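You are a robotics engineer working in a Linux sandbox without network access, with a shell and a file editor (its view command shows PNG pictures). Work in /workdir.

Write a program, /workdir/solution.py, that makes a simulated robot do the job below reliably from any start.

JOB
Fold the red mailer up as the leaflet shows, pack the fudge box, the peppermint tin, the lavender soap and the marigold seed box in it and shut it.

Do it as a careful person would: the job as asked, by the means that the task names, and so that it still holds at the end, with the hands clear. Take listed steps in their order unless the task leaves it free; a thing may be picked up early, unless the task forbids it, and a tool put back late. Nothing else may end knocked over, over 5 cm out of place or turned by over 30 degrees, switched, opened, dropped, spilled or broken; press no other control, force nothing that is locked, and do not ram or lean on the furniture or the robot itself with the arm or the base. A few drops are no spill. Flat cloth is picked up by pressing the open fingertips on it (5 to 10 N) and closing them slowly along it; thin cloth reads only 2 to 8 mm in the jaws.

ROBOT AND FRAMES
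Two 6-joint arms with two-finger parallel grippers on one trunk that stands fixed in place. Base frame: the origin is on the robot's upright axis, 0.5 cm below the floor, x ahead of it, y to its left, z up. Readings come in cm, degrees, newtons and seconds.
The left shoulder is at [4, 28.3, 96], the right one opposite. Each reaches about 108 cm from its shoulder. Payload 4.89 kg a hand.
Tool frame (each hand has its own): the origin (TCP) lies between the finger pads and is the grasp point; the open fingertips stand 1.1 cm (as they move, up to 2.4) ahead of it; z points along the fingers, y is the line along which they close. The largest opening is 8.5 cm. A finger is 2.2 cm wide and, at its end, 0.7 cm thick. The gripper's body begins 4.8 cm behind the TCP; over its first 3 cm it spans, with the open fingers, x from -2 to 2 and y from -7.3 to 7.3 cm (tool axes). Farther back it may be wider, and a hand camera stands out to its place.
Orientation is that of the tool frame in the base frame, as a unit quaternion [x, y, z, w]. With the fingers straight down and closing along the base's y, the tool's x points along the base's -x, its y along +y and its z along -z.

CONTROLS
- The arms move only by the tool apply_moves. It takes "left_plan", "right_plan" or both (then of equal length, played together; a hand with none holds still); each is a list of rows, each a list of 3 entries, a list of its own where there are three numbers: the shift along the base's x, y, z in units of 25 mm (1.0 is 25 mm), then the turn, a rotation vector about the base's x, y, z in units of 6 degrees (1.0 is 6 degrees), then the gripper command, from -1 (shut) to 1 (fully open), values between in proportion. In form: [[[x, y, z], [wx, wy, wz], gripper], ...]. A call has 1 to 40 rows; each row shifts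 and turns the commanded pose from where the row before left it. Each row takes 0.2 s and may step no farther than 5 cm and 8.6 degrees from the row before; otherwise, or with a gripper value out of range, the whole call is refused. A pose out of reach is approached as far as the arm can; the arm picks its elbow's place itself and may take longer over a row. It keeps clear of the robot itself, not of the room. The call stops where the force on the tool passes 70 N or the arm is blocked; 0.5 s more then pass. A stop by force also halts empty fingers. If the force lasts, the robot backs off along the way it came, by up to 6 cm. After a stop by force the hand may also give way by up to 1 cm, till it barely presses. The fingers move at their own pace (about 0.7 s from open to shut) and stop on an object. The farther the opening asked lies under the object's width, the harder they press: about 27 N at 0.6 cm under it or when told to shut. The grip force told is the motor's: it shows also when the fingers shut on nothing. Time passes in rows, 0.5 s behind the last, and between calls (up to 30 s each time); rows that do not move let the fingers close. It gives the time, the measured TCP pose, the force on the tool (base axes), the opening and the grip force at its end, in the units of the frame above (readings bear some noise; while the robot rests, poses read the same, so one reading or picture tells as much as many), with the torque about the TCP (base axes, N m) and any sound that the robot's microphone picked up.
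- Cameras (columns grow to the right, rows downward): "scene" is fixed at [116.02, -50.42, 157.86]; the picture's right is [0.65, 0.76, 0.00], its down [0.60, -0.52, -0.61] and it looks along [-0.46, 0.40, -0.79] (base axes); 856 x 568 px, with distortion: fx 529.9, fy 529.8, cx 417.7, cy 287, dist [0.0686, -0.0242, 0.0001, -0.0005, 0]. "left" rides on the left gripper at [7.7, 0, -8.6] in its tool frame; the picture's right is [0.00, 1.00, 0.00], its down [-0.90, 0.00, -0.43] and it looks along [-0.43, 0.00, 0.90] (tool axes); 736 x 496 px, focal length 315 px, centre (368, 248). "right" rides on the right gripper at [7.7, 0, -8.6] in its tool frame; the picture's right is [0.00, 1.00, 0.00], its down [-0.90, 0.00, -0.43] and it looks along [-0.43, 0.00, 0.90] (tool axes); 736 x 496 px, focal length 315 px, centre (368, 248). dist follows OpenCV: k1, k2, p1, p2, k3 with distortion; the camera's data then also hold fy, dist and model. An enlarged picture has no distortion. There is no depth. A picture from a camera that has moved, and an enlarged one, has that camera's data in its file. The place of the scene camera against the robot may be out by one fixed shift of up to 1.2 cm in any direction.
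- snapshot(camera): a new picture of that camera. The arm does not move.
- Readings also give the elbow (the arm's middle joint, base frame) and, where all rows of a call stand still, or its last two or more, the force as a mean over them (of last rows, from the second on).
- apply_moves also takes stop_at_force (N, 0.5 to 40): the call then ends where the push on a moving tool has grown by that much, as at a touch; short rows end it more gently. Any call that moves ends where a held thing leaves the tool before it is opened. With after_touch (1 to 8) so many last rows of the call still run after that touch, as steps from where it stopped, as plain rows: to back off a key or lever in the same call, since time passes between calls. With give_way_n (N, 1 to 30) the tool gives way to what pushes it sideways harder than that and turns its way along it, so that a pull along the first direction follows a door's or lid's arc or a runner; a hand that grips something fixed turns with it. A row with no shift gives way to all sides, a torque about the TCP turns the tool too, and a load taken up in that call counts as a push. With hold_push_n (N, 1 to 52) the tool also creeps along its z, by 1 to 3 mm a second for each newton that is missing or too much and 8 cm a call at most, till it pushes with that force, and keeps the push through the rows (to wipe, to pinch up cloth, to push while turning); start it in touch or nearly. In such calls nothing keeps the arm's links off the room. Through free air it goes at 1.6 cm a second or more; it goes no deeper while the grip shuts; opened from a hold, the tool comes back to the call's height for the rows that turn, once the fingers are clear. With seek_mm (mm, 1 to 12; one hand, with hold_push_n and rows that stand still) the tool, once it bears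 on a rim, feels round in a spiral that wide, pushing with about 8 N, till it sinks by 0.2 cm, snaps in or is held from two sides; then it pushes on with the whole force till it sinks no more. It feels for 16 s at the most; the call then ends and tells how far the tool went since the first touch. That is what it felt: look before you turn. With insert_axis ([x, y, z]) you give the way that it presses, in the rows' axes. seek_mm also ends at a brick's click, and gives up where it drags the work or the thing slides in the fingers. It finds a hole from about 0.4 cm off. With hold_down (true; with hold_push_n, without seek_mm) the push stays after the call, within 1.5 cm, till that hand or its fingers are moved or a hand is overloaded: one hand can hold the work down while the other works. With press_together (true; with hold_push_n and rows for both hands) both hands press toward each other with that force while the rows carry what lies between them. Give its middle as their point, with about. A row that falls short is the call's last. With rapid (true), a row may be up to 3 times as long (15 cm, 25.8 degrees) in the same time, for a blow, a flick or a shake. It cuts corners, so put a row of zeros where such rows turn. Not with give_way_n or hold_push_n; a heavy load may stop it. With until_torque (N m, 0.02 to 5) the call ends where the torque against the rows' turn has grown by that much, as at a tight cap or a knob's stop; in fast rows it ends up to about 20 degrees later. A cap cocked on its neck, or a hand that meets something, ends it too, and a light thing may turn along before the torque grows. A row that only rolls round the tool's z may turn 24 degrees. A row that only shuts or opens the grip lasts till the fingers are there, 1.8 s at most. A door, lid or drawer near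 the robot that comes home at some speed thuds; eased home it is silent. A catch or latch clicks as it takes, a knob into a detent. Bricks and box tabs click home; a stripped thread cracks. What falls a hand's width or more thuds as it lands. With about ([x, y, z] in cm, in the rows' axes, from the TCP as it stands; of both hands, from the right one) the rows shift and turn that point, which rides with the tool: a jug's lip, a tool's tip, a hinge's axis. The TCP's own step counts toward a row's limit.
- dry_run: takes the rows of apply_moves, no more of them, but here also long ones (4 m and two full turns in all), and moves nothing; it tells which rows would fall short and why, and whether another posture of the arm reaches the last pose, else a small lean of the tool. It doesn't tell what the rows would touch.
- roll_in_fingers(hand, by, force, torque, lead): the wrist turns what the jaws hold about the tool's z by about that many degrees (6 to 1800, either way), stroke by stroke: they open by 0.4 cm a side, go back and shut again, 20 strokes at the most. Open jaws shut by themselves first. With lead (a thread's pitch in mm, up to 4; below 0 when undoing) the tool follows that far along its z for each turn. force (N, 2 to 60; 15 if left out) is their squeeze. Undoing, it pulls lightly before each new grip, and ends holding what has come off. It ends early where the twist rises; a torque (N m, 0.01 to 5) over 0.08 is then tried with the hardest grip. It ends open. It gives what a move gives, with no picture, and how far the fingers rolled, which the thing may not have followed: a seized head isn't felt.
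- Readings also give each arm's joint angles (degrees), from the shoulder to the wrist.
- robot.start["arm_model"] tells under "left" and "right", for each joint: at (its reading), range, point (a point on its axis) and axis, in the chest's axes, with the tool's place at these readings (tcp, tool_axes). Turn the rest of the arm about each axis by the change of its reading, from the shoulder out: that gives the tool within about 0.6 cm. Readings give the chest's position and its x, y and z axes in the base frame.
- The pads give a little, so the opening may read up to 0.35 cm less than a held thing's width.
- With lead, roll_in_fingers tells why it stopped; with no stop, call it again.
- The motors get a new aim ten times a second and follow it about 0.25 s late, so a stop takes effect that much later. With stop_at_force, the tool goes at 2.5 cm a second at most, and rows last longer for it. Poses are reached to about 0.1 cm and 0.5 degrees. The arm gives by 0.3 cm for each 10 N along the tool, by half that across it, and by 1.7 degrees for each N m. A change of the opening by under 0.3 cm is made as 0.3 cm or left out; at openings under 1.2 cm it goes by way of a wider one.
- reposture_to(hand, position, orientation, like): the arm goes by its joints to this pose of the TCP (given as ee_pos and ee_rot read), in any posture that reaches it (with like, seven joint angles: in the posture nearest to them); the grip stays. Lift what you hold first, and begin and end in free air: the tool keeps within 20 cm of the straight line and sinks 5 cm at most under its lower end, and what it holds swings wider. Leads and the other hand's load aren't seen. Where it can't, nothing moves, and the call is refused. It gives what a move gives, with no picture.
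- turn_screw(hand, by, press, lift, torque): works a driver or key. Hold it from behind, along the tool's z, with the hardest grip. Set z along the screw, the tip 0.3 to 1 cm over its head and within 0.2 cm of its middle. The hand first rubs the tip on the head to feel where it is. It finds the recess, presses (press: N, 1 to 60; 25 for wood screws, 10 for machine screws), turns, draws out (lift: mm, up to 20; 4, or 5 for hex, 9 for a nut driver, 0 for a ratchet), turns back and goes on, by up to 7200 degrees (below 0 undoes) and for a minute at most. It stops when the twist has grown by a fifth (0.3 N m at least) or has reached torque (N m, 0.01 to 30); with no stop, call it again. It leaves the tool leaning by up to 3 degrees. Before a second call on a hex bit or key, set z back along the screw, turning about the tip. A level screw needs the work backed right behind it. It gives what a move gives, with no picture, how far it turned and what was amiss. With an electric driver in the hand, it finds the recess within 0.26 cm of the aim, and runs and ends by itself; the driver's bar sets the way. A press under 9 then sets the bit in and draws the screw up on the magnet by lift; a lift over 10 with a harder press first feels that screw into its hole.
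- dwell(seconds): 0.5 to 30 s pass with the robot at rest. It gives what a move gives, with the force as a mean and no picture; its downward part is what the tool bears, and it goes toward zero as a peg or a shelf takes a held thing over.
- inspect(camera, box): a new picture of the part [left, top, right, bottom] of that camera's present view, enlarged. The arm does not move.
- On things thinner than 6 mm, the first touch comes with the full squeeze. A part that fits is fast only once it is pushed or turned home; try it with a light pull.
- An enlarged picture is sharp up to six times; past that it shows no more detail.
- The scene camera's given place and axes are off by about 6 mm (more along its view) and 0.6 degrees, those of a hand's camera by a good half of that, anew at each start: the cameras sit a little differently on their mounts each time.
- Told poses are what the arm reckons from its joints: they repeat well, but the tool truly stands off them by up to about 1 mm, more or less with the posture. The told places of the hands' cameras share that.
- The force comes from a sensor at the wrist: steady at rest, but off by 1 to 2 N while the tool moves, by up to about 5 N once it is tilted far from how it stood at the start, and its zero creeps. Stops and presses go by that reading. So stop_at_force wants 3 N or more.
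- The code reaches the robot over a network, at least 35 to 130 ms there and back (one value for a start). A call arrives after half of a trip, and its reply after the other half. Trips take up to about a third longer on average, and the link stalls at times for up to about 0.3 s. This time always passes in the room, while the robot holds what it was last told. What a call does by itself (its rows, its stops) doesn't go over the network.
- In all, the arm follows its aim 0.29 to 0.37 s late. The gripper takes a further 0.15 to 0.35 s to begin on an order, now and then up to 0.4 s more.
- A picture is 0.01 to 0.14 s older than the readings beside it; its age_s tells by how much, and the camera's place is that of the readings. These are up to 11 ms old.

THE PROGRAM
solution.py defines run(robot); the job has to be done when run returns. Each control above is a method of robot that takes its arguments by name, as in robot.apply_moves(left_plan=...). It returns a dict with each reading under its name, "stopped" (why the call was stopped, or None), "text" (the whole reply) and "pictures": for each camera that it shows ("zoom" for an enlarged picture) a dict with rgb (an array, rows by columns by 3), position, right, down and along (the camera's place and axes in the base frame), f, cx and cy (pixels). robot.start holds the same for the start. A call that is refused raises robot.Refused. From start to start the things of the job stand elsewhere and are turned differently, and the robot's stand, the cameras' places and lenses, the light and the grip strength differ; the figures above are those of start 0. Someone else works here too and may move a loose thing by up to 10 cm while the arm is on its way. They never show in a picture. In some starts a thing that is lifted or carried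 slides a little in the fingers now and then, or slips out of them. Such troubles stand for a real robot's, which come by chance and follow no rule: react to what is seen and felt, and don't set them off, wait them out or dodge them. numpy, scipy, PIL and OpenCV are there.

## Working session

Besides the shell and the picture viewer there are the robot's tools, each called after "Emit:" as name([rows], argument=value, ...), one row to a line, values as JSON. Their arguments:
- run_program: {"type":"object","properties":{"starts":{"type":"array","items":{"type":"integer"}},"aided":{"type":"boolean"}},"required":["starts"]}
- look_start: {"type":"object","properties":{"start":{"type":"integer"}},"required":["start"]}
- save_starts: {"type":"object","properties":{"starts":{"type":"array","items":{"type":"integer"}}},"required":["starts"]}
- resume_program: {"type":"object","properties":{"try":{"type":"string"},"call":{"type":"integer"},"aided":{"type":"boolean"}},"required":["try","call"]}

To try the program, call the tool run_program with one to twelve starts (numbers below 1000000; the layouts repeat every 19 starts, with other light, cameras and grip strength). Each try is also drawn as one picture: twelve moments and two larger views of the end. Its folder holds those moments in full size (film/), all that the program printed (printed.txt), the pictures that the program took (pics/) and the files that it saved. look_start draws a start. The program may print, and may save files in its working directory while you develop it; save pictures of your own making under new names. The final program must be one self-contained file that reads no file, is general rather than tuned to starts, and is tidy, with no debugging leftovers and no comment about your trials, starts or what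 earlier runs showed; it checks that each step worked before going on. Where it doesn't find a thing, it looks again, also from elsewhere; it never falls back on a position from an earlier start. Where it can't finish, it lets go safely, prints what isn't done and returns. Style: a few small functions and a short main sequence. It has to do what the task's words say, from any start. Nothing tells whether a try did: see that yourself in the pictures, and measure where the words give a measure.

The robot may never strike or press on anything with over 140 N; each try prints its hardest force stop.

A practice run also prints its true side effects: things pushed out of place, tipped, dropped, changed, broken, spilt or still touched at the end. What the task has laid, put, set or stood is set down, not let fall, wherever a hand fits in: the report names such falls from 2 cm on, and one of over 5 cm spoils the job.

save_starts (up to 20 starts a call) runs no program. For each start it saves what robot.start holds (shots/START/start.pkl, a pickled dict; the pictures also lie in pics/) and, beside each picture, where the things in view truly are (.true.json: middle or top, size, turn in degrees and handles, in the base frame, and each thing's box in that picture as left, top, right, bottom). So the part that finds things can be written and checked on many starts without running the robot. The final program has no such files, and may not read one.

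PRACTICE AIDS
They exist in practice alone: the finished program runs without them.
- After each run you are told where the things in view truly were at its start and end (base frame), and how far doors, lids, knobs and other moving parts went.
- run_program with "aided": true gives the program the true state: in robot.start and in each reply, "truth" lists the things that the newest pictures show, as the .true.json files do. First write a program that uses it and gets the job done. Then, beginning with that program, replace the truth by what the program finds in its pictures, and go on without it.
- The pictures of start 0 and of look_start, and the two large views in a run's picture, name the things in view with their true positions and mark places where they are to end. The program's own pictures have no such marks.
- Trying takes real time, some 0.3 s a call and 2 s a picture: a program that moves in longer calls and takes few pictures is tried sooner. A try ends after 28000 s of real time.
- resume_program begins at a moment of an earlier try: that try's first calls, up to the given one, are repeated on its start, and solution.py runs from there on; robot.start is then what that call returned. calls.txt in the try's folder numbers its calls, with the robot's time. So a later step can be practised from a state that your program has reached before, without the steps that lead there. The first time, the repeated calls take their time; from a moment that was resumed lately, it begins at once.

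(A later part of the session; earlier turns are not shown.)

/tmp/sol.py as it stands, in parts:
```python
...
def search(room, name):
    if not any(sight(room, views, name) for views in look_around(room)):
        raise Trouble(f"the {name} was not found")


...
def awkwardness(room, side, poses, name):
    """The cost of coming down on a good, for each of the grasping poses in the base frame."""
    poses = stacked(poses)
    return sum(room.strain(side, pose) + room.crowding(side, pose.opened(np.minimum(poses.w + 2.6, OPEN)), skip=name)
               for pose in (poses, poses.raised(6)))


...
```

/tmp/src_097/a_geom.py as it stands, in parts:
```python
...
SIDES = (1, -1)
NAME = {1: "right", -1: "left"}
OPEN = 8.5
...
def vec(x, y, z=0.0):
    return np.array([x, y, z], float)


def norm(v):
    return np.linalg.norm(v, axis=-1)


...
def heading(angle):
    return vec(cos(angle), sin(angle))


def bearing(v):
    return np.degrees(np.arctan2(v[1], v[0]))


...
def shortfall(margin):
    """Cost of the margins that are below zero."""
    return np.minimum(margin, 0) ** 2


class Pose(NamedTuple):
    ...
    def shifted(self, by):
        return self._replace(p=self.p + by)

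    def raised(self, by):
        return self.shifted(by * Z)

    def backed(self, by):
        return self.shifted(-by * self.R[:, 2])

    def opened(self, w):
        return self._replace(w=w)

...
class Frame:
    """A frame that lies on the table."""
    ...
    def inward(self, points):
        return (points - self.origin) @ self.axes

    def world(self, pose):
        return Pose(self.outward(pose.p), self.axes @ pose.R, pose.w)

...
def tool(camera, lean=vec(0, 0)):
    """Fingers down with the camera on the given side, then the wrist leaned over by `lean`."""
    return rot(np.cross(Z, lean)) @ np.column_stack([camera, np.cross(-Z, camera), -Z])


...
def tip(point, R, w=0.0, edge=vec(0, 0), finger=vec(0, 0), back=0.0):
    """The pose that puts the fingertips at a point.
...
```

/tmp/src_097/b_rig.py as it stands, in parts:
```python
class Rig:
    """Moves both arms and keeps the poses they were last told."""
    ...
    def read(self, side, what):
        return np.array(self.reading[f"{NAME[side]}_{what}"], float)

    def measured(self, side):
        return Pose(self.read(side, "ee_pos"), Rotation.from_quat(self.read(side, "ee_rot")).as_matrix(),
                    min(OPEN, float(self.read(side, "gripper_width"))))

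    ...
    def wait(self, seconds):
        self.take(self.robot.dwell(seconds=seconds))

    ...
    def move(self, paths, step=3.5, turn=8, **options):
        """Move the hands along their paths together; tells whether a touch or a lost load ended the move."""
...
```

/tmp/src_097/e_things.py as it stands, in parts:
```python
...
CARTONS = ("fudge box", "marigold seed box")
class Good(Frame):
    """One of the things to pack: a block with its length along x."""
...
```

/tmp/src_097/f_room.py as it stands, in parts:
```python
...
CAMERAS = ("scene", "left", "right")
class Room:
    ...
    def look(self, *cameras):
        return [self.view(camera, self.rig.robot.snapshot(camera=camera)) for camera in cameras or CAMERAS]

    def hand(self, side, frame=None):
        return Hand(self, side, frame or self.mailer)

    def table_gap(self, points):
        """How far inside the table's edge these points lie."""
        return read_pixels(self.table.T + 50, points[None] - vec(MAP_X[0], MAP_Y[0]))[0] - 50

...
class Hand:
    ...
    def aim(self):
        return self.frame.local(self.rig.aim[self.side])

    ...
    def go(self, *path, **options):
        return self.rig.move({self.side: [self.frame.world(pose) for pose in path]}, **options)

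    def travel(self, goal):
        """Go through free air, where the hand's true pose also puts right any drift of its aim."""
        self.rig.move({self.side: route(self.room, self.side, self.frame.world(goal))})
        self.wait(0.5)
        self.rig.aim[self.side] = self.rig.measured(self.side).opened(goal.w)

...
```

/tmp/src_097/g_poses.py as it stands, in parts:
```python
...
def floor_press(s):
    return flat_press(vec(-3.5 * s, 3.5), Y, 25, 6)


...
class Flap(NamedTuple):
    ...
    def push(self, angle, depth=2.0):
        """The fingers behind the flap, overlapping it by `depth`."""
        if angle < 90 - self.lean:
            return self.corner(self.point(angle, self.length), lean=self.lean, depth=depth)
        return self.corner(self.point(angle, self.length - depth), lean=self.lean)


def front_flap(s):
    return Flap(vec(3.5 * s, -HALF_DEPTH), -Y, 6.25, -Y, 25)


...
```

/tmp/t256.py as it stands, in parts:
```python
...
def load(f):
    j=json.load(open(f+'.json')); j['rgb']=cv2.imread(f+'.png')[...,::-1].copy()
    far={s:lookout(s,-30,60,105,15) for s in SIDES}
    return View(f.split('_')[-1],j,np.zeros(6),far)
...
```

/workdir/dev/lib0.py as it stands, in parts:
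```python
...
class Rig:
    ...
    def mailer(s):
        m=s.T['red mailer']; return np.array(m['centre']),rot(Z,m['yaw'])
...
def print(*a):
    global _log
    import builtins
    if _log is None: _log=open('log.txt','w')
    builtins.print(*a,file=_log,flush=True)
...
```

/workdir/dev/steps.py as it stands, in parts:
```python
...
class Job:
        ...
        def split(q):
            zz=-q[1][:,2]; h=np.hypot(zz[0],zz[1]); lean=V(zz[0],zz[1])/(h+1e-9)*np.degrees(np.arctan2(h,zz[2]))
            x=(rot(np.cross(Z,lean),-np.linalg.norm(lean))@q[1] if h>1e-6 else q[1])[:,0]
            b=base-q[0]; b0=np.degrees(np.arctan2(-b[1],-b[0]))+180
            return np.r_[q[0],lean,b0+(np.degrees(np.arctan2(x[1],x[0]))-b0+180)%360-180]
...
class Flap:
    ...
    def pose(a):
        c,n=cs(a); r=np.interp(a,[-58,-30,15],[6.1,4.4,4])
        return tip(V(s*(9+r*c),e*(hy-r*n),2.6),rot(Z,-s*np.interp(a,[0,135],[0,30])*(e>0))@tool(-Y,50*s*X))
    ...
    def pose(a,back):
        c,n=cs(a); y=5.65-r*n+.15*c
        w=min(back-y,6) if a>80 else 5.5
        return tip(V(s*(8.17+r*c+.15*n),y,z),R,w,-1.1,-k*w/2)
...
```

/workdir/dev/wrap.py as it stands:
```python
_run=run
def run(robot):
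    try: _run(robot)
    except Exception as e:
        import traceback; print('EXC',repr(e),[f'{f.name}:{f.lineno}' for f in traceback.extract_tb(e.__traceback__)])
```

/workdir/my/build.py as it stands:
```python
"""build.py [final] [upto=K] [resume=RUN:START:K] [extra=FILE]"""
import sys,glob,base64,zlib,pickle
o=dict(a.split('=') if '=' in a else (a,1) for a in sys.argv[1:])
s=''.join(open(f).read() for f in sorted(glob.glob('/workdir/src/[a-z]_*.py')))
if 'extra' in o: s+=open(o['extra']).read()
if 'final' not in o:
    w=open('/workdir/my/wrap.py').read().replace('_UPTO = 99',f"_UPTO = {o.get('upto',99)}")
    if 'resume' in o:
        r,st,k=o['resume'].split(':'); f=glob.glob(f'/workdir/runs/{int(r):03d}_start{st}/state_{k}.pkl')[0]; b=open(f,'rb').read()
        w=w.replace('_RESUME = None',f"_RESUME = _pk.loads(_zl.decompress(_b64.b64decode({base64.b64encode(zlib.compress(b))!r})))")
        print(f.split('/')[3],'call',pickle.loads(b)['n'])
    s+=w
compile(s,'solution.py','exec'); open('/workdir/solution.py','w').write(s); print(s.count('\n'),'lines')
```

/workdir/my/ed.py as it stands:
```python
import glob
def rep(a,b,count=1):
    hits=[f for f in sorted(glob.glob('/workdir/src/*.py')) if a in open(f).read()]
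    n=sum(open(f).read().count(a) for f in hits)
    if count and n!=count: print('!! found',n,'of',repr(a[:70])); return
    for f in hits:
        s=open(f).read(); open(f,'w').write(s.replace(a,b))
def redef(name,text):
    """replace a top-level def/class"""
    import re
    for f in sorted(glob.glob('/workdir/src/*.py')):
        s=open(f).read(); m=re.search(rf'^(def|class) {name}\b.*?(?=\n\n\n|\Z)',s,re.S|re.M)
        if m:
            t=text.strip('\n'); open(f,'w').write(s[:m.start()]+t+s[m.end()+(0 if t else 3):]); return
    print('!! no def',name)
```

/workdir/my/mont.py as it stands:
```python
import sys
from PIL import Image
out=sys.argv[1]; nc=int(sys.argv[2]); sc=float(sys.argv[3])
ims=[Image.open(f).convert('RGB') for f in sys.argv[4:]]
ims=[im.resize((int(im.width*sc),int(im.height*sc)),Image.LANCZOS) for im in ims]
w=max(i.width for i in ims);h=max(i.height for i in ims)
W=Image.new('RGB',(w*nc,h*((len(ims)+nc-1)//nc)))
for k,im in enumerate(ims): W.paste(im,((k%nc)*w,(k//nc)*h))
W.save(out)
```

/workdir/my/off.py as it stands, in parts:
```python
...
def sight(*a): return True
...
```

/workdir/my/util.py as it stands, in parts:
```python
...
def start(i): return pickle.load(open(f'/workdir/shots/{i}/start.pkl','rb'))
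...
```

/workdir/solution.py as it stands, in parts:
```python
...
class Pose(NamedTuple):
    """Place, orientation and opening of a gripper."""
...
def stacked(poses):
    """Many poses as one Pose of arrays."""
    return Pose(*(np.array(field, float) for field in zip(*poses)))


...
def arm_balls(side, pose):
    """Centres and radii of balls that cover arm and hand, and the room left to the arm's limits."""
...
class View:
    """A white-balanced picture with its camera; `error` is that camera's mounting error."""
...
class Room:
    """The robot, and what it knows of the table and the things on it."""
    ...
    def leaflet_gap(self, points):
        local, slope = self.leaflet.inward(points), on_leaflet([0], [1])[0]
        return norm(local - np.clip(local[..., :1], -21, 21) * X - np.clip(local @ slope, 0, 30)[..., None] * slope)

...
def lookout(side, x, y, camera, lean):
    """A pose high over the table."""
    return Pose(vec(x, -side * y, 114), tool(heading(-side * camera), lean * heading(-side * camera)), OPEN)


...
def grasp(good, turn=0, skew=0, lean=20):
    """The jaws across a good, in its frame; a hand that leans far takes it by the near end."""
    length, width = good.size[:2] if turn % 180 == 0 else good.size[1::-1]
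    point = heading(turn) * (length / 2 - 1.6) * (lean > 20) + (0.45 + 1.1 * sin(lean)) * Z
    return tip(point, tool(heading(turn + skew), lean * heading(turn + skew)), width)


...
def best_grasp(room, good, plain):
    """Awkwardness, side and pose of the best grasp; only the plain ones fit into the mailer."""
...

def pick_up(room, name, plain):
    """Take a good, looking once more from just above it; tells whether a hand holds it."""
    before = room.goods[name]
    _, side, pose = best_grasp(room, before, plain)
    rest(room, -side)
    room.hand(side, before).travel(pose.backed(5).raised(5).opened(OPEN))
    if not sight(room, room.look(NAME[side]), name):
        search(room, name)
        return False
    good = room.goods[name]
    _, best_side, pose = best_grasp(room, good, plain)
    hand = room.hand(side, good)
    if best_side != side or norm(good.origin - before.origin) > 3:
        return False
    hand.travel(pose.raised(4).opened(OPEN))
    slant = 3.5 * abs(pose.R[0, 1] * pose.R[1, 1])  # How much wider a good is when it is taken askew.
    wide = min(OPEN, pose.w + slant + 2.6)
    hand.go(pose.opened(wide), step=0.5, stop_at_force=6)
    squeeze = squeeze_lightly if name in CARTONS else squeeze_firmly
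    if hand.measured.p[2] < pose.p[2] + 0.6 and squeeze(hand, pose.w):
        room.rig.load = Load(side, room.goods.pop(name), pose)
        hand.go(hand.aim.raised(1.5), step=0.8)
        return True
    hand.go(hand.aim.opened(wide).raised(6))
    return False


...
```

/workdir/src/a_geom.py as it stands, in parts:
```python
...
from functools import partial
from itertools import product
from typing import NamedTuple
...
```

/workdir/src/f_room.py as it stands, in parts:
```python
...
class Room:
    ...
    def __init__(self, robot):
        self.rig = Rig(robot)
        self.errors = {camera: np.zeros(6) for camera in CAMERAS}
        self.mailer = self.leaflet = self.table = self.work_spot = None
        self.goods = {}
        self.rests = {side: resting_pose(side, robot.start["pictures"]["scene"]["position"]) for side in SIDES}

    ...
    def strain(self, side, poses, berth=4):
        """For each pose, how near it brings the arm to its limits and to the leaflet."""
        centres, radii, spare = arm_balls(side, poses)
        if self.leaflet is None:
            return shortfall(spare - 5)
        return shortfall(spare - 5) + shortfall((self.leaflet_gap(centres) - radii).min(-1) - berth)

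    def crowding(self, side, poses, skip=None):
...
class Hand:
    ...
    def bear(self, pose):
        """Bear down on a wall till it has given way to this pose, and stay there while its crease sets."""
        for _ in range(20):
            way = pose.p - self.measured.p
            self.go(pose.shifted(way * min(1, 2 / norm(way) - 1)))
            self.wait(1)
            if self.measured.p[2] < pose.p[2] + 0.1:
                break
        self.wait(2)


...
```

View /tmp/m.png

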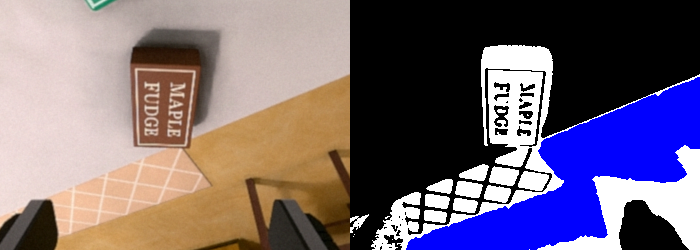

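```bash
cd /workdir; python3 - <<'E'
import glob,re,numpy as np
far=[];near=[]
for f in glob.glob('runs/0[6-9]*/log.txt'):
    st=0
    for l in open(f):
        if l.startswith('#'): st=int(l[1:].split()[0])
        m=re.search(r'sight p\d+ (\w+) True .* e\[(.*?)\] (-?\d+) ds\[(.*?)\] tilt0',l)
        if m: (far if st==0 else near).append((m[1],[*map(float,m[2].split()),float(m[3]),*map(float,m[4].split())]))
np.set_printoptions(precision=1,suppress=True,linewidth=200)
for n,d in (('far',far),('near',near)):
  for g in ('fudge','marig','peppe','laven'):
    a=np.array([v for k,v in d if k==g]); print(n,g,len(a),*[f'{t}{np.percentile(a[:,i],[0,2,50,98,100])}' for t,i in (('y',1),('yaw',2),('w',4))])
E
grep -h 'False' runs/0[6-9]*/log.txt | awk '{print $3}' | sort | uniq -c
```

```text
far fudge 59 y[-10.   -9.2   1.   10.8  12. ] yaw[-3.  -3.   0.   3.8  4. ] w[-1.2 -1.1 -0.4 -0.   0. ]
far marig 59 y[-7. -6. -1.  7.  8.] yaw[-3. -1.  0.  3.  3.] w[-0.4 -0.4  0.   0.2  0.2]
far peppe 59 y[-9.  -4.   2.   9.8 10. ] yaw[-3. -2.  0.  2.  3.] w[-0.7 -0.6 -0.2  0.   0. ]
far laven 59 y[-10.   -9.8  -1.    8.   10. ] yaw[-3. -2.  0.  2.  4.] w[-0.6 -0.6 -0.2 -0.   0.1]
near fudge 97 y[-4. -3.  0.  3.  4.] yaw[-2. -1.  0.  2.  4.] w[-0.4 -0.3 -0.1  0.   0.1]
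near marig 99 y[-6.  -3.   0.   2.1  4. ] yaw[-1. -1.  0.  1.  1.] w[-0.4 -0.4  0.   0.1  0.1]
near peppe 92 y[-3. -3.  0.  1.  2.] yaw[-2. -1.  0.  1.  3.] w[-0.4 -0.3 -0.1  0.   0. ]
near laven 91 y[-6.  -4.2  0.   3.4  6. ] yaw[-1. -1.  0.  1.  2.] w[-0.4 -0.4 -0.1  0.   0. ]
      9 fudge
```

```bash
cd /workdir; python3 - <<'E'
import sys; sys.path.insert(0,'my')
from ed import *
rep('from itertools import product','from itertools import compress, product')
rep('''def pick_up(room, name, plain):''','''def look_closely(room, side, good, pose):
    """Look for a good from behind its grasp, and if need be from straight above, with only the table behind it."""
    above = [tip(10 * Z - 5 * heading(turn), tool(heading(turn)), OPEN) for turn in range(0, 360, 60)]
    easy = awkwardness(room, side, map(good.world, above), good.name) < 8
    for station in (pose.backed(5).raised(5).opened(OPEN), *compress(above, easy)):
        room.hand(side, good).travel(station)
        if sight(room, room.look(NAME[side]), good.name):
            return True
    return False


def pick_up(room, name, plain):''')
rep('''    room.hand(side, before).travel(pose.backed(5).raised(5).opened(OPEN))
    if not sight(room, room.look(NAME[side]), name):
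''','''    if not look_closely(room, side, before, pose):
''')
rep('"""Take a good, looking once more from just above it; tells whether a hand holds it."""','"""Take a good, looking once more from close by; tells whether a hand holds it."""')
E
cat > my/align.py <<'E'
"""align.py RUNDIR REFDIR: where the calls of an unlogged run differ from a logged one"""
import sys,difflib
def calls(d):
    L=[l.split() for l in open(d+'/calls.txt') if l[0].isdigit()]; t=[0]+[float(l[1]) for l in L]
    return [l[3][0]+(str(int(t[i+1]-t[i]-.3)) if l[3]=='dwell' else '') for i,l in enumerate(L)]
a,b=calls(sys.argv[1]),calls(sys.argv[2]); w={int(l.split()[0]):l.split()[1] for l in open(sys.argv[2]+'/trace.txt')}
for op,i,j,k,l in difflib.SequenceMatcher(None,a,b,autojunk=False).get_opcodes():
    n=next((w[x] for x in range(k,0,-1) if x in w),'')
    if op!='equal' and max(j-i,l-k)>5 and 'squeeze' not in n: print(op,i,j,'ref',k,l,n[-50:])
E
for s in 243 246 259; do r=$(for d in runs/09[7]_* runs/08[01]_* runs/07*; do n=${d##*start}; [ $((n%19)) = $((s%19)) ] && grep -q '^#16' $d/log.txt 2>/dev/null && grep -q '^#0' $d/log.txt && echo $d; done | head -1); echo "== $s $r"; python3 my/align.py runs/098_start$s $r; done
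```

```text
== 243 runs/078_start129
delete 22 32 ref 26 26 front_stage/push_blank/rest/travel/wait/wait
delete 99 125 ref 93 93 front_stage/fold_front/bear
replace 146 219 ref 114 115 tage/hold_at/clear_zone/move_aside/set_down/travel
delete 260 296 ref 156 156 back_stage/fold_back
delete 720 778 ref 585 585 rest/travel/wait/wait
== 246 runs/078_start132
delete 27 78 ref 27 27 e/push_blank/clear_zone/move_aside/set_down/travel
delete 88 109 ref 37 37 ank/clear_zone/move_aside/pick_up/travel/wait/wait
delete 225 251 ref 153 153 front_stage/fold_front/bear
delete 303 339 ref 205 205 back_stage/fold_back/bear/wait/wait
insert 352 352 ref 218 235 rest/travel/wait/wait
delete 671 698 ref 554 554 pack/travel
== 259 runs/097_start240
delete 138 164 ref 147 147 front_stage/fold_front/bear
delete 212 248 ref 195 195 back_stage/fold_back
insert 359 359 ref 306 370 e/pick_up/search/look_around/rest/travel/wait/wait
```

```bash
cd /workdir; python3 - <<'E'
import glob,re
for r in ('081','082','097','098'):
  print(r,end=': ')
  for d in sorted(glob.glob(f'runs/{r}_*')):
    L=[l.split() for l in open(d+'/calls.txt') if l[0].isdigit()]; t=[0]+[float(l[1]) for l in L]
    s=''.join(l[3][0] if l[3]!='dwell' else str(min(9,int(t[i+1]-t[i]-.45))) for i,l in enumerate(L))
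    print(d[-3:],[len(m[0])//2 for m in re.finditer(r'(a1)+2',s)],end=' ')
  print()
for n in (243,246,259):
    L=[l.split() for l in open(f'runs/098_start{n}/calls.txt') if l[0].isdigit()]; t=[0]+[float(l[1]) for l in L]
    s=''.join(l[3][0] if l[3]!='dwell' else str(min(9,int(t[i+1]-t[i]-.45))) for i,l in enumerate(L))
    print(n,[(m.start()+1,m.end()) for m in re.finditer(r'(a1)+2',s)])
E
grep -h 'bear ' runs/097_start240/trace.txt | sed 's/  */ /g; s/front_stage\/fold_//; s/back_stage\/fold_//' | cut -c1-170
```

```text
081: 135 [1, 20] 136 [1, 20] 137 [1, 20] 138 [1, 20] 139 [1, 20] 140 [1, 2] 141 [1, 2] 142 [1, 20] 143 [1, 20] 144 [1, 20] 145 [1, 20] 150 [1, 20] 
082: 203 [1, 20] 204 [1, 20] 205 [1, 2] 206 [1, 2] 208 [1, 20] 209 [1, 20] 210 [1, 2] 211 [1, 20] 214 [1, 20] 218 [1, 20] 221 [1, 20] 226 [1, 3] 
097: 203 [1, 2] 206 [1, 2] 210 [1, 2] 230 [1, 20] 231 [1, 20] 233 [1, 3] 234 [1, 20] 235 [1, 20] 236 [1, 2] 238 [1, 20] 239 [1, 20] 240 [1, 2] 
098: 241 [1, 20] 242 [1, 20] 243 [1, 20] 244 [1, 20] 245 [1, 20] 246 [1, 20] 247 [1, 20] 248 [1, 20] 249 [1, 20] 251 [1, 20] 256 [] 259 [1, 20] 
243 [(125, 127), (261, 301)]
246 [(251, 253), (300, 340)]
259 [(164, 166), (213, 253)]
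147 front/bear l[3.6 3.5 2.4] F[-1 1 22] w6.12 g7 r[ 3.5 -3.6 4.4] F[ -2 -23 21] w1.27 g2 e[1 2 0] -0 fw=148 lfe=-28 rfe=-28
196 back/bear l[-3.4 3.3 5.4] F[-3 12 21] w1.31 g2 r[16.8 0. 2. ] F[-8 -3 37] w7.75 g14 e[-1 1 0] -1 bw=144 lbe=-12 rbe=-12
198 back/bear l[-3.5 2.9 4.8] F[-2 10 19] w1.31 g1 r[16.8 0. 2. ] F[-8 -3 37] w7.75 g14 e[-1 1 0] -1 bw=152 lbe=-40 l=-3 rbe=-40
```

```bash
cd /workdir; awk '$1>=128 && $1<=146 {printf "%s:%s%s ", $1,$2,substr($4,1,1)}' runs/098_start259/calls.txt; echo;  awk '$1>=136 && $1<=150 {printf "%s:%s%s ", $1,$2,substr($4,1,1)}' runs/097_start240/calls.txt; echo
for d in runs/097_*; do grep -B1 'fold_front/bear ' $d/trace.txt | python3 -c "
import sys,re
for l in sys.stdin:
    m=re.findall(r'[lr](\[[^]]*\]) F(\[[^]]*\]) w1\.',l); print(re.sub(' +',' ',' '.join(m[0])),*re.findall(r'fw=\d+|lfe=\S+',l),end=' | ')
print()"; done
cat > /tmp/x_p4.py <<'E'

def run(robot):
    np.set_printoptions(precision=1, suppress=True)
    rig = Rig(robot)
    s = min(SIDES, key=lambda s: rig.aim[s].w); flap = front_flap(s)
    now, want = rig.measured(-s), floor_press(-s)
    m = Frame(vec(0, 0), bearing((now.R @ want.R.T)[:, 0])); m.origin = now.p - m.axes @ want.p
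    def show():
        T = {t['name'][11:]: t for c in CAMERAS for t in robot.snapshot(camera=c)['truth']}
        print(m.inward(rig.measured(s).p), rig.read(s, 'ft_force') @ m.axes, rig.read(-s, 'ft_force') @ m.axes, [round(T[n]['now']) for n in ('front wall', 'left front ear', 'right front ear') if n in T], rig.reading['stopped'])
    print(flap.push(141, 1.6).p, flap.push(154, 1.5).p); show()
    rig.aim[s] = m.world(flap.push(141, 1.6))
    for a in (145, 150, 154, 158):
        try: rig.move({s: [m.world(flap.push(a, 1.5))]}, step=0.3)
        except Trouble as e: print(e); break
        show()
E
python3 my/build.py final extra=/tmp/x_p4.py
```

```text
128:222.8s 129:223.0s 130:223.2s 131:225.1a 132:226.5a 133:228.4a 134:229.9a 135:233.6a 136:235.2a 137:237.5a 138:238.5a 139:240.7a 140:242.0a 141:243.4a 142:244.7a 143:248.3a 144:249.3d 145:255.8a 146:256.8d 
136:243.9d 137:244.2s 138:244.3s 139:244.5s 140:246.3a 141:247.9a 142:249.6a 143:251.1a 144:254.6a 145:256.3a 146:258.6a 147:259.6a 148:261.1d 149:263.7d 150:266.4a 
[ 3.6 -4.3 5.1] [ 3 -8 5] fw=138 lfe=-5 | [ 3.6 -3.7 4.4] [ 5 -28 21] fw=149 lfe=-30 | 
[ 3.6 -4.2 5.2] [-2 -6 8] fw=137 lfe=-3 | [ 3.6 -3.6 4.5] [ -7 -19 19] fw=147 lfe=-24 | 
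[ 3.5 -4.1 5.3] [-1 -4 7] fw=136 lfe=-2 | [ 3.5 -3.5 4.7] [ -4 -15 21] fw=146 lfe=-21 | 
[ 3.5 -4.1 5.1] [-1 -4 4] fw=136 lfe=-3 | [ 3.5 -3.3 4.3] [ -3 -19 18] fw=149 lfe=-30 | 
[ 3.5 -4.2 5.2] [-2 -4 5] fw=136 lfe=-3 | [ 3.6 -3.4 4.4] [ -4 -15 15] fw=150 lfe=-35 | 
[ 3.5 -4.3 5.2] [ 0 -4 6] fw=136 lfe=-3 | [ 3.5 -3.7 4.6] [ -3 -14 18] fw=146 lfe=-23 | 
[ 3.5 -4.2 5.2] [-1 -7 4] fw=138 lfe=-4 | [ 3.5 -3.6 4.5] [ -2 -24 18] fw=148 lfe=-27 | 
[ 3.6 -4.1 5. ] [ 0 -7 5] fw=138 lfe=-6 | [ 3.6 -3.1 3.9] [ 1 -16 11] fw=155 lfe=-58 | 
[ 3.6 -4.1 5.3] [ 0 -4 5] fw=136 lfe=-2 | [ 3.6 -3.6 4.6] [ -3 -12 20] fw=146 lfe=-21 | 
[ 3.5 -4.1 5.2] [-1 -5 6] fw=136 lfe=-2 | [ 3.5 -3.3 4.4] [ -1 -18 16] fw=148 lfe=-30 | 
[ 3.5 -4. 5.2] [-1 -4 4] fw=136 lfe=-3 | [ 3.5 -3.2 4.4] [ -2 -15 20] fw=148 lfe=-29 | 
[ 3.5 -4.2 5.1] [-1 -7 7] fw=138 lfe=-4 | [ 3.5 -3.6 4.4] [ -2 -23 21] fw=148 lfe=-28 | 
1904 lines
```

```bash
cd /workdir; python3 - <<'E'
s=open('/tmp/x_p4.py').read().split('    for a in (145')[0]
s+='''    pose = m.world(flap.push(154, 1.5))
    for _ in range(6):
        way = pose.p - rig.measured(s).p
        try: rig.move({s: [pose.shifted(way * min(1, 2 / norm(way) - 1))]}, step=0.2, stop_at_force=40)
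        except Trouble as e: print(e); break
        print(rig.read(s, 'ft_force') @ m.axes, rig.reading['stopped']); rig.wait(1)
        if rig.measured(s).p[2] < pose.p[2] + 0.1: break
    show()
'''
open('/tmp/x_p4.py','w').write(s)
E
python3 my/build.py final extra=/tmp/x_p4.py
```

```text
1908 lines
```

Emit:
resume_program(try="098_start259", call=137, aided=true)

```text
start 259: the program ran to its end; ended at 242 s after 8 calls; force stops 0; side effects: gift box is still touched; gift box front is still touched; picture: runs/099_start259/film.png
truly, at the start (base frame, cm): red mailer middle [64.2, -28.5, 74.2], turned 15.0 degrees; fudge box middle [44.6, -4.8, 75.0], turned -112.0 degrees; red mailer inside top [64.0, -28.1, 74.4], turned 15.0 degrees; peppermint tin middle [32.0, -23.0, 75.0], turned -24.0 degrees; lavender soap middle [94.2, -35.1, 75.1], turned 33.0 degrees; marigold seed box middle [103.3, -9.2, 74.9], turned -49.0 degrees; red mailer left front ear middle [55.3, -39.8, 74.2], turned to -0.0 degrees (shut 90.0, open 0.0); mailer leaflet middle [67.0, 15.2, 87.3], turned -5.0 degrees; red mailer left wall top middle [48.7, -32.6, 74.2], turned to 0.0 degrees (shut 90.0, open 0.0); red mailer left inner wall middle [45.4, -33.5, 74.2], turned to 0.0 degrees (shut 90.0, open 0.0); red mailer left outer wall middle [52.1, -31.7, 74.2], turned to -0.0 degrees (shut 90.0, open 0.0); red mailer front wall middle [66.4, -37.0, 74.2], turned to 0.0 degrees (shut 90.0, open 0.0); red mailer tuck flap middle [57.5, -3.6, 74.2], turned to -0.0 degrees (shut 90.0, open 0.0); red mailer left back ear middle [50.8, -23.1, 74.2], turned to 0.0 degrees (shut 90.0, open 0.0); red mailer lid middle [59.6, -11.6, 74.2], turned to -0.0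 degrees (shut 90.0, open 0.0); red mailer right lid wing middle [69.8, -8.9, 74.2], turned to 0.0 degrees (shut 90.0, open 0.0)
truly, at the end (base frame, cm): red mailer middle [60.7, -20.1, 74.2], turned -56.0 degrees; fudge box middle [36.0, 13.0, 75.0], turned -119.0 degrees; red mailer inside top [61.0, -19.9, 74.4], turned -56.0 degrees; peppermint tin middle [32.0, -23.0, 75.0], turned -24.0 degrees; lavender soap middle [94.2, -35.1, 75.1], turned 33.0 degrees; marigold seed box middle [103.3, -9.2, 74.9], turned -49.0 degrees; red mailer front wall middle [58.3, -21.6, 75.5], turned to 154.9 degrees (shut 90.0, open 0.0); red mailer back wall middle [68.0, -15.2, 74.2], turned to 0.0 degrees (shut 90.0, open 0.0); red mailer right front ear middle [63.2, -30.8, 77.4], turned to -57.7 degrees (shut 90.0, open 0.0); red mailer right back ear middle [74.3, -24.8, 74.2], turned to 0.9 degrees (shut 90.0, open 0.0); red mailer right outer wall middle [67.6, -30.5, 74.2], turned to 0.0 degrees (shut 90.0, open 0.0); red mailer right wall top middle [69.5, -33.4, 74.2], turned to 0.3 degrees (shut 90.0, open 0.0); red mailer left front ear middle [51.8, -13.6, 77.4], turned to -57.7 degrees (shut 90.0, open 0.0); red mailer lid middle [75.2, -10.4, 74.2], turned to -0.0 degrees (shut 90.0, open 0.0); red mailer right lid wing middle [81.1, -19.1, 74.2], turned to 0.0 degrees (shut 90.0, open 0.0); red mailer left back ear middle [61.5, -5.7, 74.2], turned to 0.1 degrees (shut 90.0, open 0.0)
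truly, parts that move: red mailer left front ear turns from 90 (shut) to 0 (open) degrees: -0 at the start, -57.7 to 0.1 on the way, -57.7 at the end; red mailer left wall top turns from 90 (shut) to 0 (open) degrees: 0 at the start, 0 to 0 on the way, 0 at the end; red mailer left inner wall turns from 90 (shut) to 0 (open) degrees: 0 at the start, 0 to 0 on the way, -0 at the end; red mailer left outer wall turns from 90 (shut) to 0 (open) degrees: -0 at the start, -0 to -0 on the way, 0 at the end; red mailer front wall turns from 90 (shut) to 0 (open) degrees: 0 at the start, 0 to 154.9 on the way, 154.9 at the end; red mailer tuck flap turns from 90 (shut) to 0 (open) degrees: -0 at the start, -0 to -0 on the way, -0 at the end; red mailer left back ear turns from 90 (shut) to 0 (open) degrees: 0 at the start, 0 to 0.1 on the way, 0.1 at the end; red mailer lid turns from 90 (shut) to 0 (open) degrees: -0 at the start, -0 to -0 on the way, -0 at the end
[ 3.5 -4.2  4.9] [ 3.5 -3.5  4.1]
[ 3.4 -4.4  5.2] [-0.5 -4.8  5.4] [-2.1  1.5 23.3] [136, -3, -3] None
[ -3.6 -15.2  12.1] None
[ 3.4 -3.5  4. ] [ -2.1 -10.9   7.9] [-1.9  2.9 22.7] [155, -58, -58] None
```

```bash
cd /workdir; python3 - <<'E'
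import sys; sys.path.insert(0,'my')
from ed import *
rep('self.go(pose.shifted(way * min(1, 2 / norm(way) - 1)))','self.go(pose.shifted(way * min(1, 2 / norm(way) - 1)), step=0.2)')
E
cat > my/leaf.py <<'E'
"""leaf.py RUNDIR x y z: between which scene pictures a spot of the leaflet moved"""
import cv2,glob,json,sys,numpy as np
fs=sorted(glob.glob(sys.argv[1]+'/pics/*_scene.png')); j=json.load(open(fs[0].replace('.png','.json')))
d=np.array(sys.argv[2:5],float)-j['position']; u,v=int(j['cx']+j['f']*d@j['right']/(d@j['along'])),int(j['cy']+j['f']*d@j['down']/(d@j['along']))
g=lambda f: cv2.imread(f,0); t=g(fs[1])[v-25:v+25,u-25:u+25]; last=None
for f in fs:
    _,m,_,l=cv2.minMaxLoc(cv2.matchTemplate(g(f)[v-45:v+45,u-45:u+45],t,cv2.TM_CCOEFF_NORMED))
    if m>.85:
        if last and last[1]!=l: print(last,f[-13:-10],l)
        last=f[-13:-10],l
E
python3 my/leaf.py runs/098_start243 82 39 87; ls runs/098_start243/pics | grep png | tail -16 | tr '\n' ' '
```

```text
('750', (20, 20)) 880 (40, 18)
752_right.png 764_left.png 767_left.png 828_left.png 880_scene.png 881_left.png 882_right.png 894_scene.png 895_left.png 896_right.png 901_scene.png 902_left.png 903_right.png 922_scene.png 923_left.png 924_right.png 
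```

```bash
cd /workdir; P=runs/098_start243/pics; python3 my/mont.py /tmp/m.png 3 0.6 $P/750_scene.png $P/764_left.png $P/767_left.png $P/828_left.png $P/880_scene.png $P/922_scene.png; for n in 764 767 828; do python3 -c "
import json;j=json.load(open('$P/${n}_left.json'));print({k:j[k] for k in ('position','along')})"; done; grep snapshot runs/098_start243/calls.txt | tail -16 | head -6 | cut -d' ' -f1 | tr '\n' ' '
```

```text
{'position': [85.95, 20.15, 91.3], 'along': [0.5399, -0.466, -0.701]}
{'position': [90.79, 21.79, 88.16], 'along': [0.6102, -0.6118, -0.5034]}
{'position': [76.02, 18.85, 91.62], 'along': [0.676, -0.2234, -0.7022]}
706 718 721 781 832 833 
```

View /tmp/m.png

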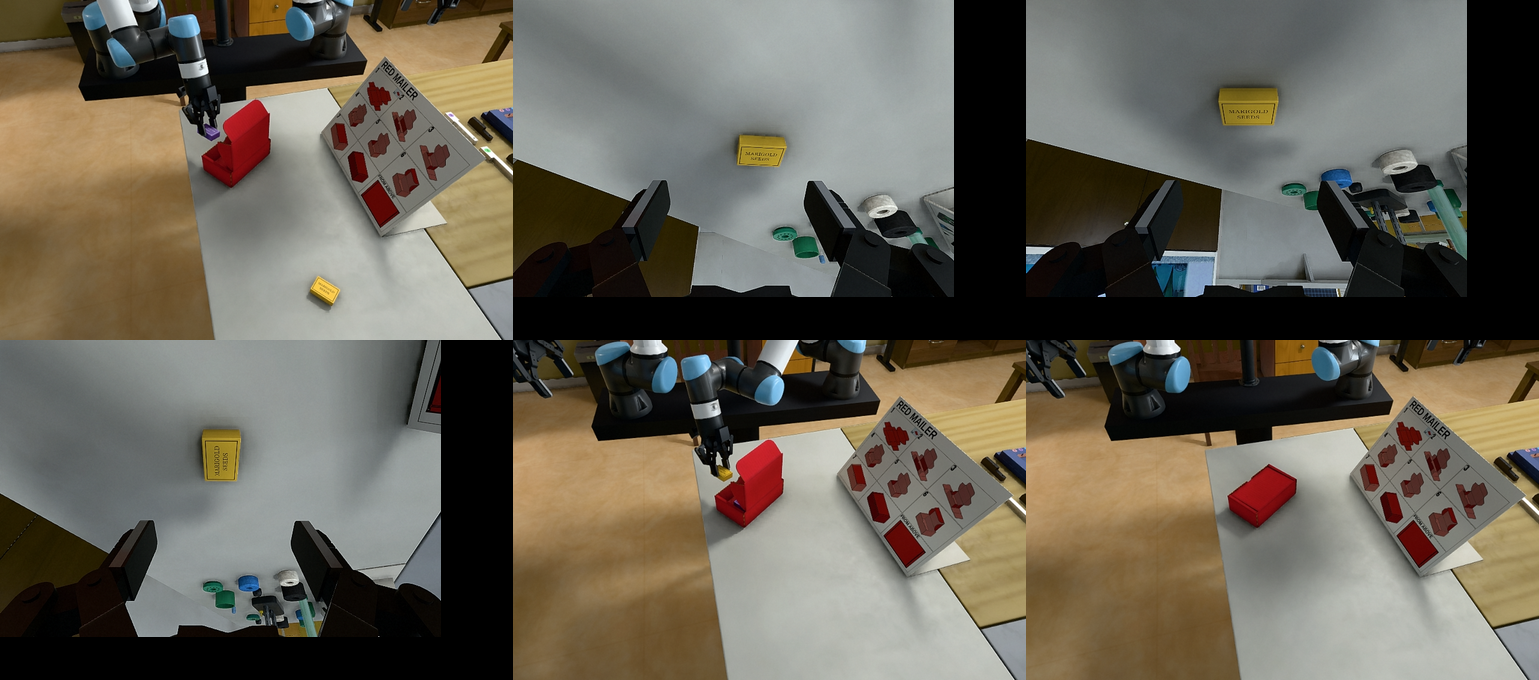

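```bash
cd /workdir; python3 my/build.py final >/dev/null; cat > my/offroom.py <<'E'
import sys,pickle,types,json; sys.path.insert(0,'/workdir')
from solution import *
np.set_printoptions(precision=1,suppress=True,linewidth=200)
def mkroom(f):
    d=pickle.load(open(f,'rb')); mk = lambda c, v: (o := c.__new__(c), o.__dict__.update(v))[0]
    room=Room.__new__(Room); room.rig=types.SimpleNamespace(aim={s:Pose(*p) for s,p in d['aim'].items()},load=None)
    room.table=d['table']; room.work_spot=d['ws']; room.mailer=mk(Mailer,d['mailer']); room.leaflet=mk(Frame,d['leaflet']); room.goods={n:mk(Good,v) for n,v in d['goods'].items()}
    return room
def load(f):
    j=json.load(open(f+'.json')); j['rgb']=cv2.imread(f+'.png')[...,::-1].copy()
    return View(f.split('_')[-1],j,np.zeros(6),{s:lookout(s,-30,60,105,15) for s in SIDES})
def gaps(room,side,way):
    P=stacked(way); c,r,sp=arm_balls(side,P); gap=room.leaflet_gap(c)-r; k=np.unravel_index(gap.argmin(),gap.shape)
    return round(float(gap.min()),1),int(k[1]),round(float(sp.min()),1)
E
cat > /tmp/t243.py <<'E'
import sys; sys.path.insert(0,'my')
from offroom import *
room=mkroom('runs/078_start129/state_15.pkl'); n='marigold seed box'; print(vars(room.leaflet))
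sight(room,[load('runs/098_start243/pics/767_left')],n); g=room.goods[n]; print(vars(g))
cost,side,pose=best_grasp(room,g,False); print(cost,side,'grasp',gaps(room,side,[g.world(pose)]),'look',gaps(room,side,[g.world(pose.backed(5).raised(5))]))
out=[]
for side in SIDES:
  for kind in product((0,90,180,270),(0,-12,12,-24,24),(20,0,34,44,54)):
    p=g.world(grasp(g,*kind)); out.append((round(float(awkwardness(room,side,[p],n)[0]),1),side,kind,gaps(room,side,[p])))
for o in sorted(out)[:8]: print(o)
E
python3 /tmp/t243.py
```

```text
{'origin': array([69. , 29. , 72.3]), 'yaw': 4}
{'origin': array([101.5,  11.2,  73.5]), 'yaw': np.float64(45.77886828685338), 'name': 'marigold seed box', 'size': array([5.8, 3.7, 1.8])}
27.210570212701878 -1 grasp (-0.7, 5, 4.2) look (1.8, 5, 6.6)
(1.0, -1, (90, 24, 34), (3.0, 5, 5.4))
(1.9, -1, (180, -24, 54), (7.6, 0, 4.0))
(2.4, -1, (180, -24, 44), (7.6, 0, 3.7))
(9.6, -1, (90, 12, 34), (0.9, 5, 5.1))
(13.0, -1, (180, -24, 34), (6.6, 0, 2.4))
(16.6, -1, (90, 24, 44), (0.1, 5, 7.5))
(23.5, -1, (180, -12, 54), (6.9, 0, 1.3))
(25.4, -1, (180, -12, 44), (6.9, 0, 1.3))
```

```bash
cd /workdir; cat > /tmp/tsweep.py <<'E'
import sys,glob; sys.path.insert(0,'my')
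from offroom import *
fs={int(f.split('start')[1].split('/')[0])%19:f for f in sorted(glob.glob('runs/0[789]*/state_12.pkl'))}
rng=np.random.default_rng(1); R=[]
for k,f in sorted(fs.items()):
    room=mkroom(f)
    for n,g in list(room.goods.items()):
        for i in range(5):
            h=Good(n,g.origin+(i>0)*rng.uniform(4,9)*heading(rng.uniform(0,360)),g.yaw+(i>0)*rng.uniform(-20,20),g.size)
            if room.table_gap(h.origin)<3 or room.leaflet_gap(h.origin)<5 or min(norm(h.origin-o.origin) for o in room.goods.values() if o.name!=n)<7 or norm(h.origin-room.mailer.origin)<15: continue
            room.goods[n]=h
            c,s,p=best_grasp(room,h,True)
            if c>8: c,s,p=best_grasp(room,h,False)
            R.append((k,i,c,*gaps(room,s,[h.world(p),h.world(p.backed(5).raised(5))]),(bearing(p.R[:,0])+45)%90-45,n in CARTONS)); room.goods[n]=g
R=np.array(R,float); print(len(fs),len(R),'gap<1',(R[:,3]<1).sum(),'gap<2',(R[:,3]<2).sum(),'spare<0',(R[:,5]<0).sum(),'spare<1',(R[:,5]<1).sum(),'skewed cartons',((abs(R[:,6])>5)&(R[:,7]>0)).sum())
print(R[(R[:,3]<1.5)|(R[:,5]<0)])
E
python3 /tmp/tsweep.py
python3 - <<'E'
import sys; sys.path.insert(0,'my')
from ed import *
rep('''        return shortfall(spare - 5) + shortfall((self.leaflet_gap(centres) - radii).min(-1) - berth)
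''','''        gap = (self.leaflet_gap(centres) - radii).min(-1)
        return shortfall(spare - 5) + shortfall(gap - berth) + 10 * shortfall(gap - 2.5)
''')
E
python3 my/build.py final >/dev/null; python3 /tmp/tsweep.py
```

```text
18 292 gap<1 1 gap<2 3 spare<0 5 spare<1 7 skewed cartons 3
[[  3.    2.   15.4   0.2   5.    5.   12.    1. ]
 [  5.    3.   61.9  29.3  18.   -0.8 -12.    1. ]
 [  6.    4.    6.6   1.4   5.   17.4   0.    1. ]
 [ 12.    1.   74.1  14.2  18.   -1.4 -24.    1. ]
 [ 12.    3.   85.1  21.1   7.   -1.8  -0.    1. ]
 [ 15.    1.  108.9  26.8  18.   -2.7  12.    0. ]
 [ 16.    1.  104.7  30.2  18.   -2.6  24.    0. ]]
18 292 gap<1 0 gap<2 1 spare<0 5 spare<1 7 skewed cartons 3
[[  5.    3.   61.9  29.3  18.   -0.8 -12.    1. ]
 [ 12.    1.   74.1  14.2  18.   -1.4 -24.    1. ]
 [ 12.    3.   85.1  21.1   7.   -1.8  -0.    1. ]
 [ 15.    1.  108.9  26.8  18.   -2.7  12.    0. ]
 [ 16.    1.  104.7  30.2  18.   -2.6  24.    0. ]]
```

```bash
cd /workdir; python3 my/build.py final; python3 my/lint.py | head -2; awk 'length>120' solution.py | wc -l; rm -rf /tmp/src_100; cp -r src /tmp/src_100; python3 my/build.py
```

```text
1889 lines
unused {'run', '_'}
undefined set()
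0
1988 lines
```

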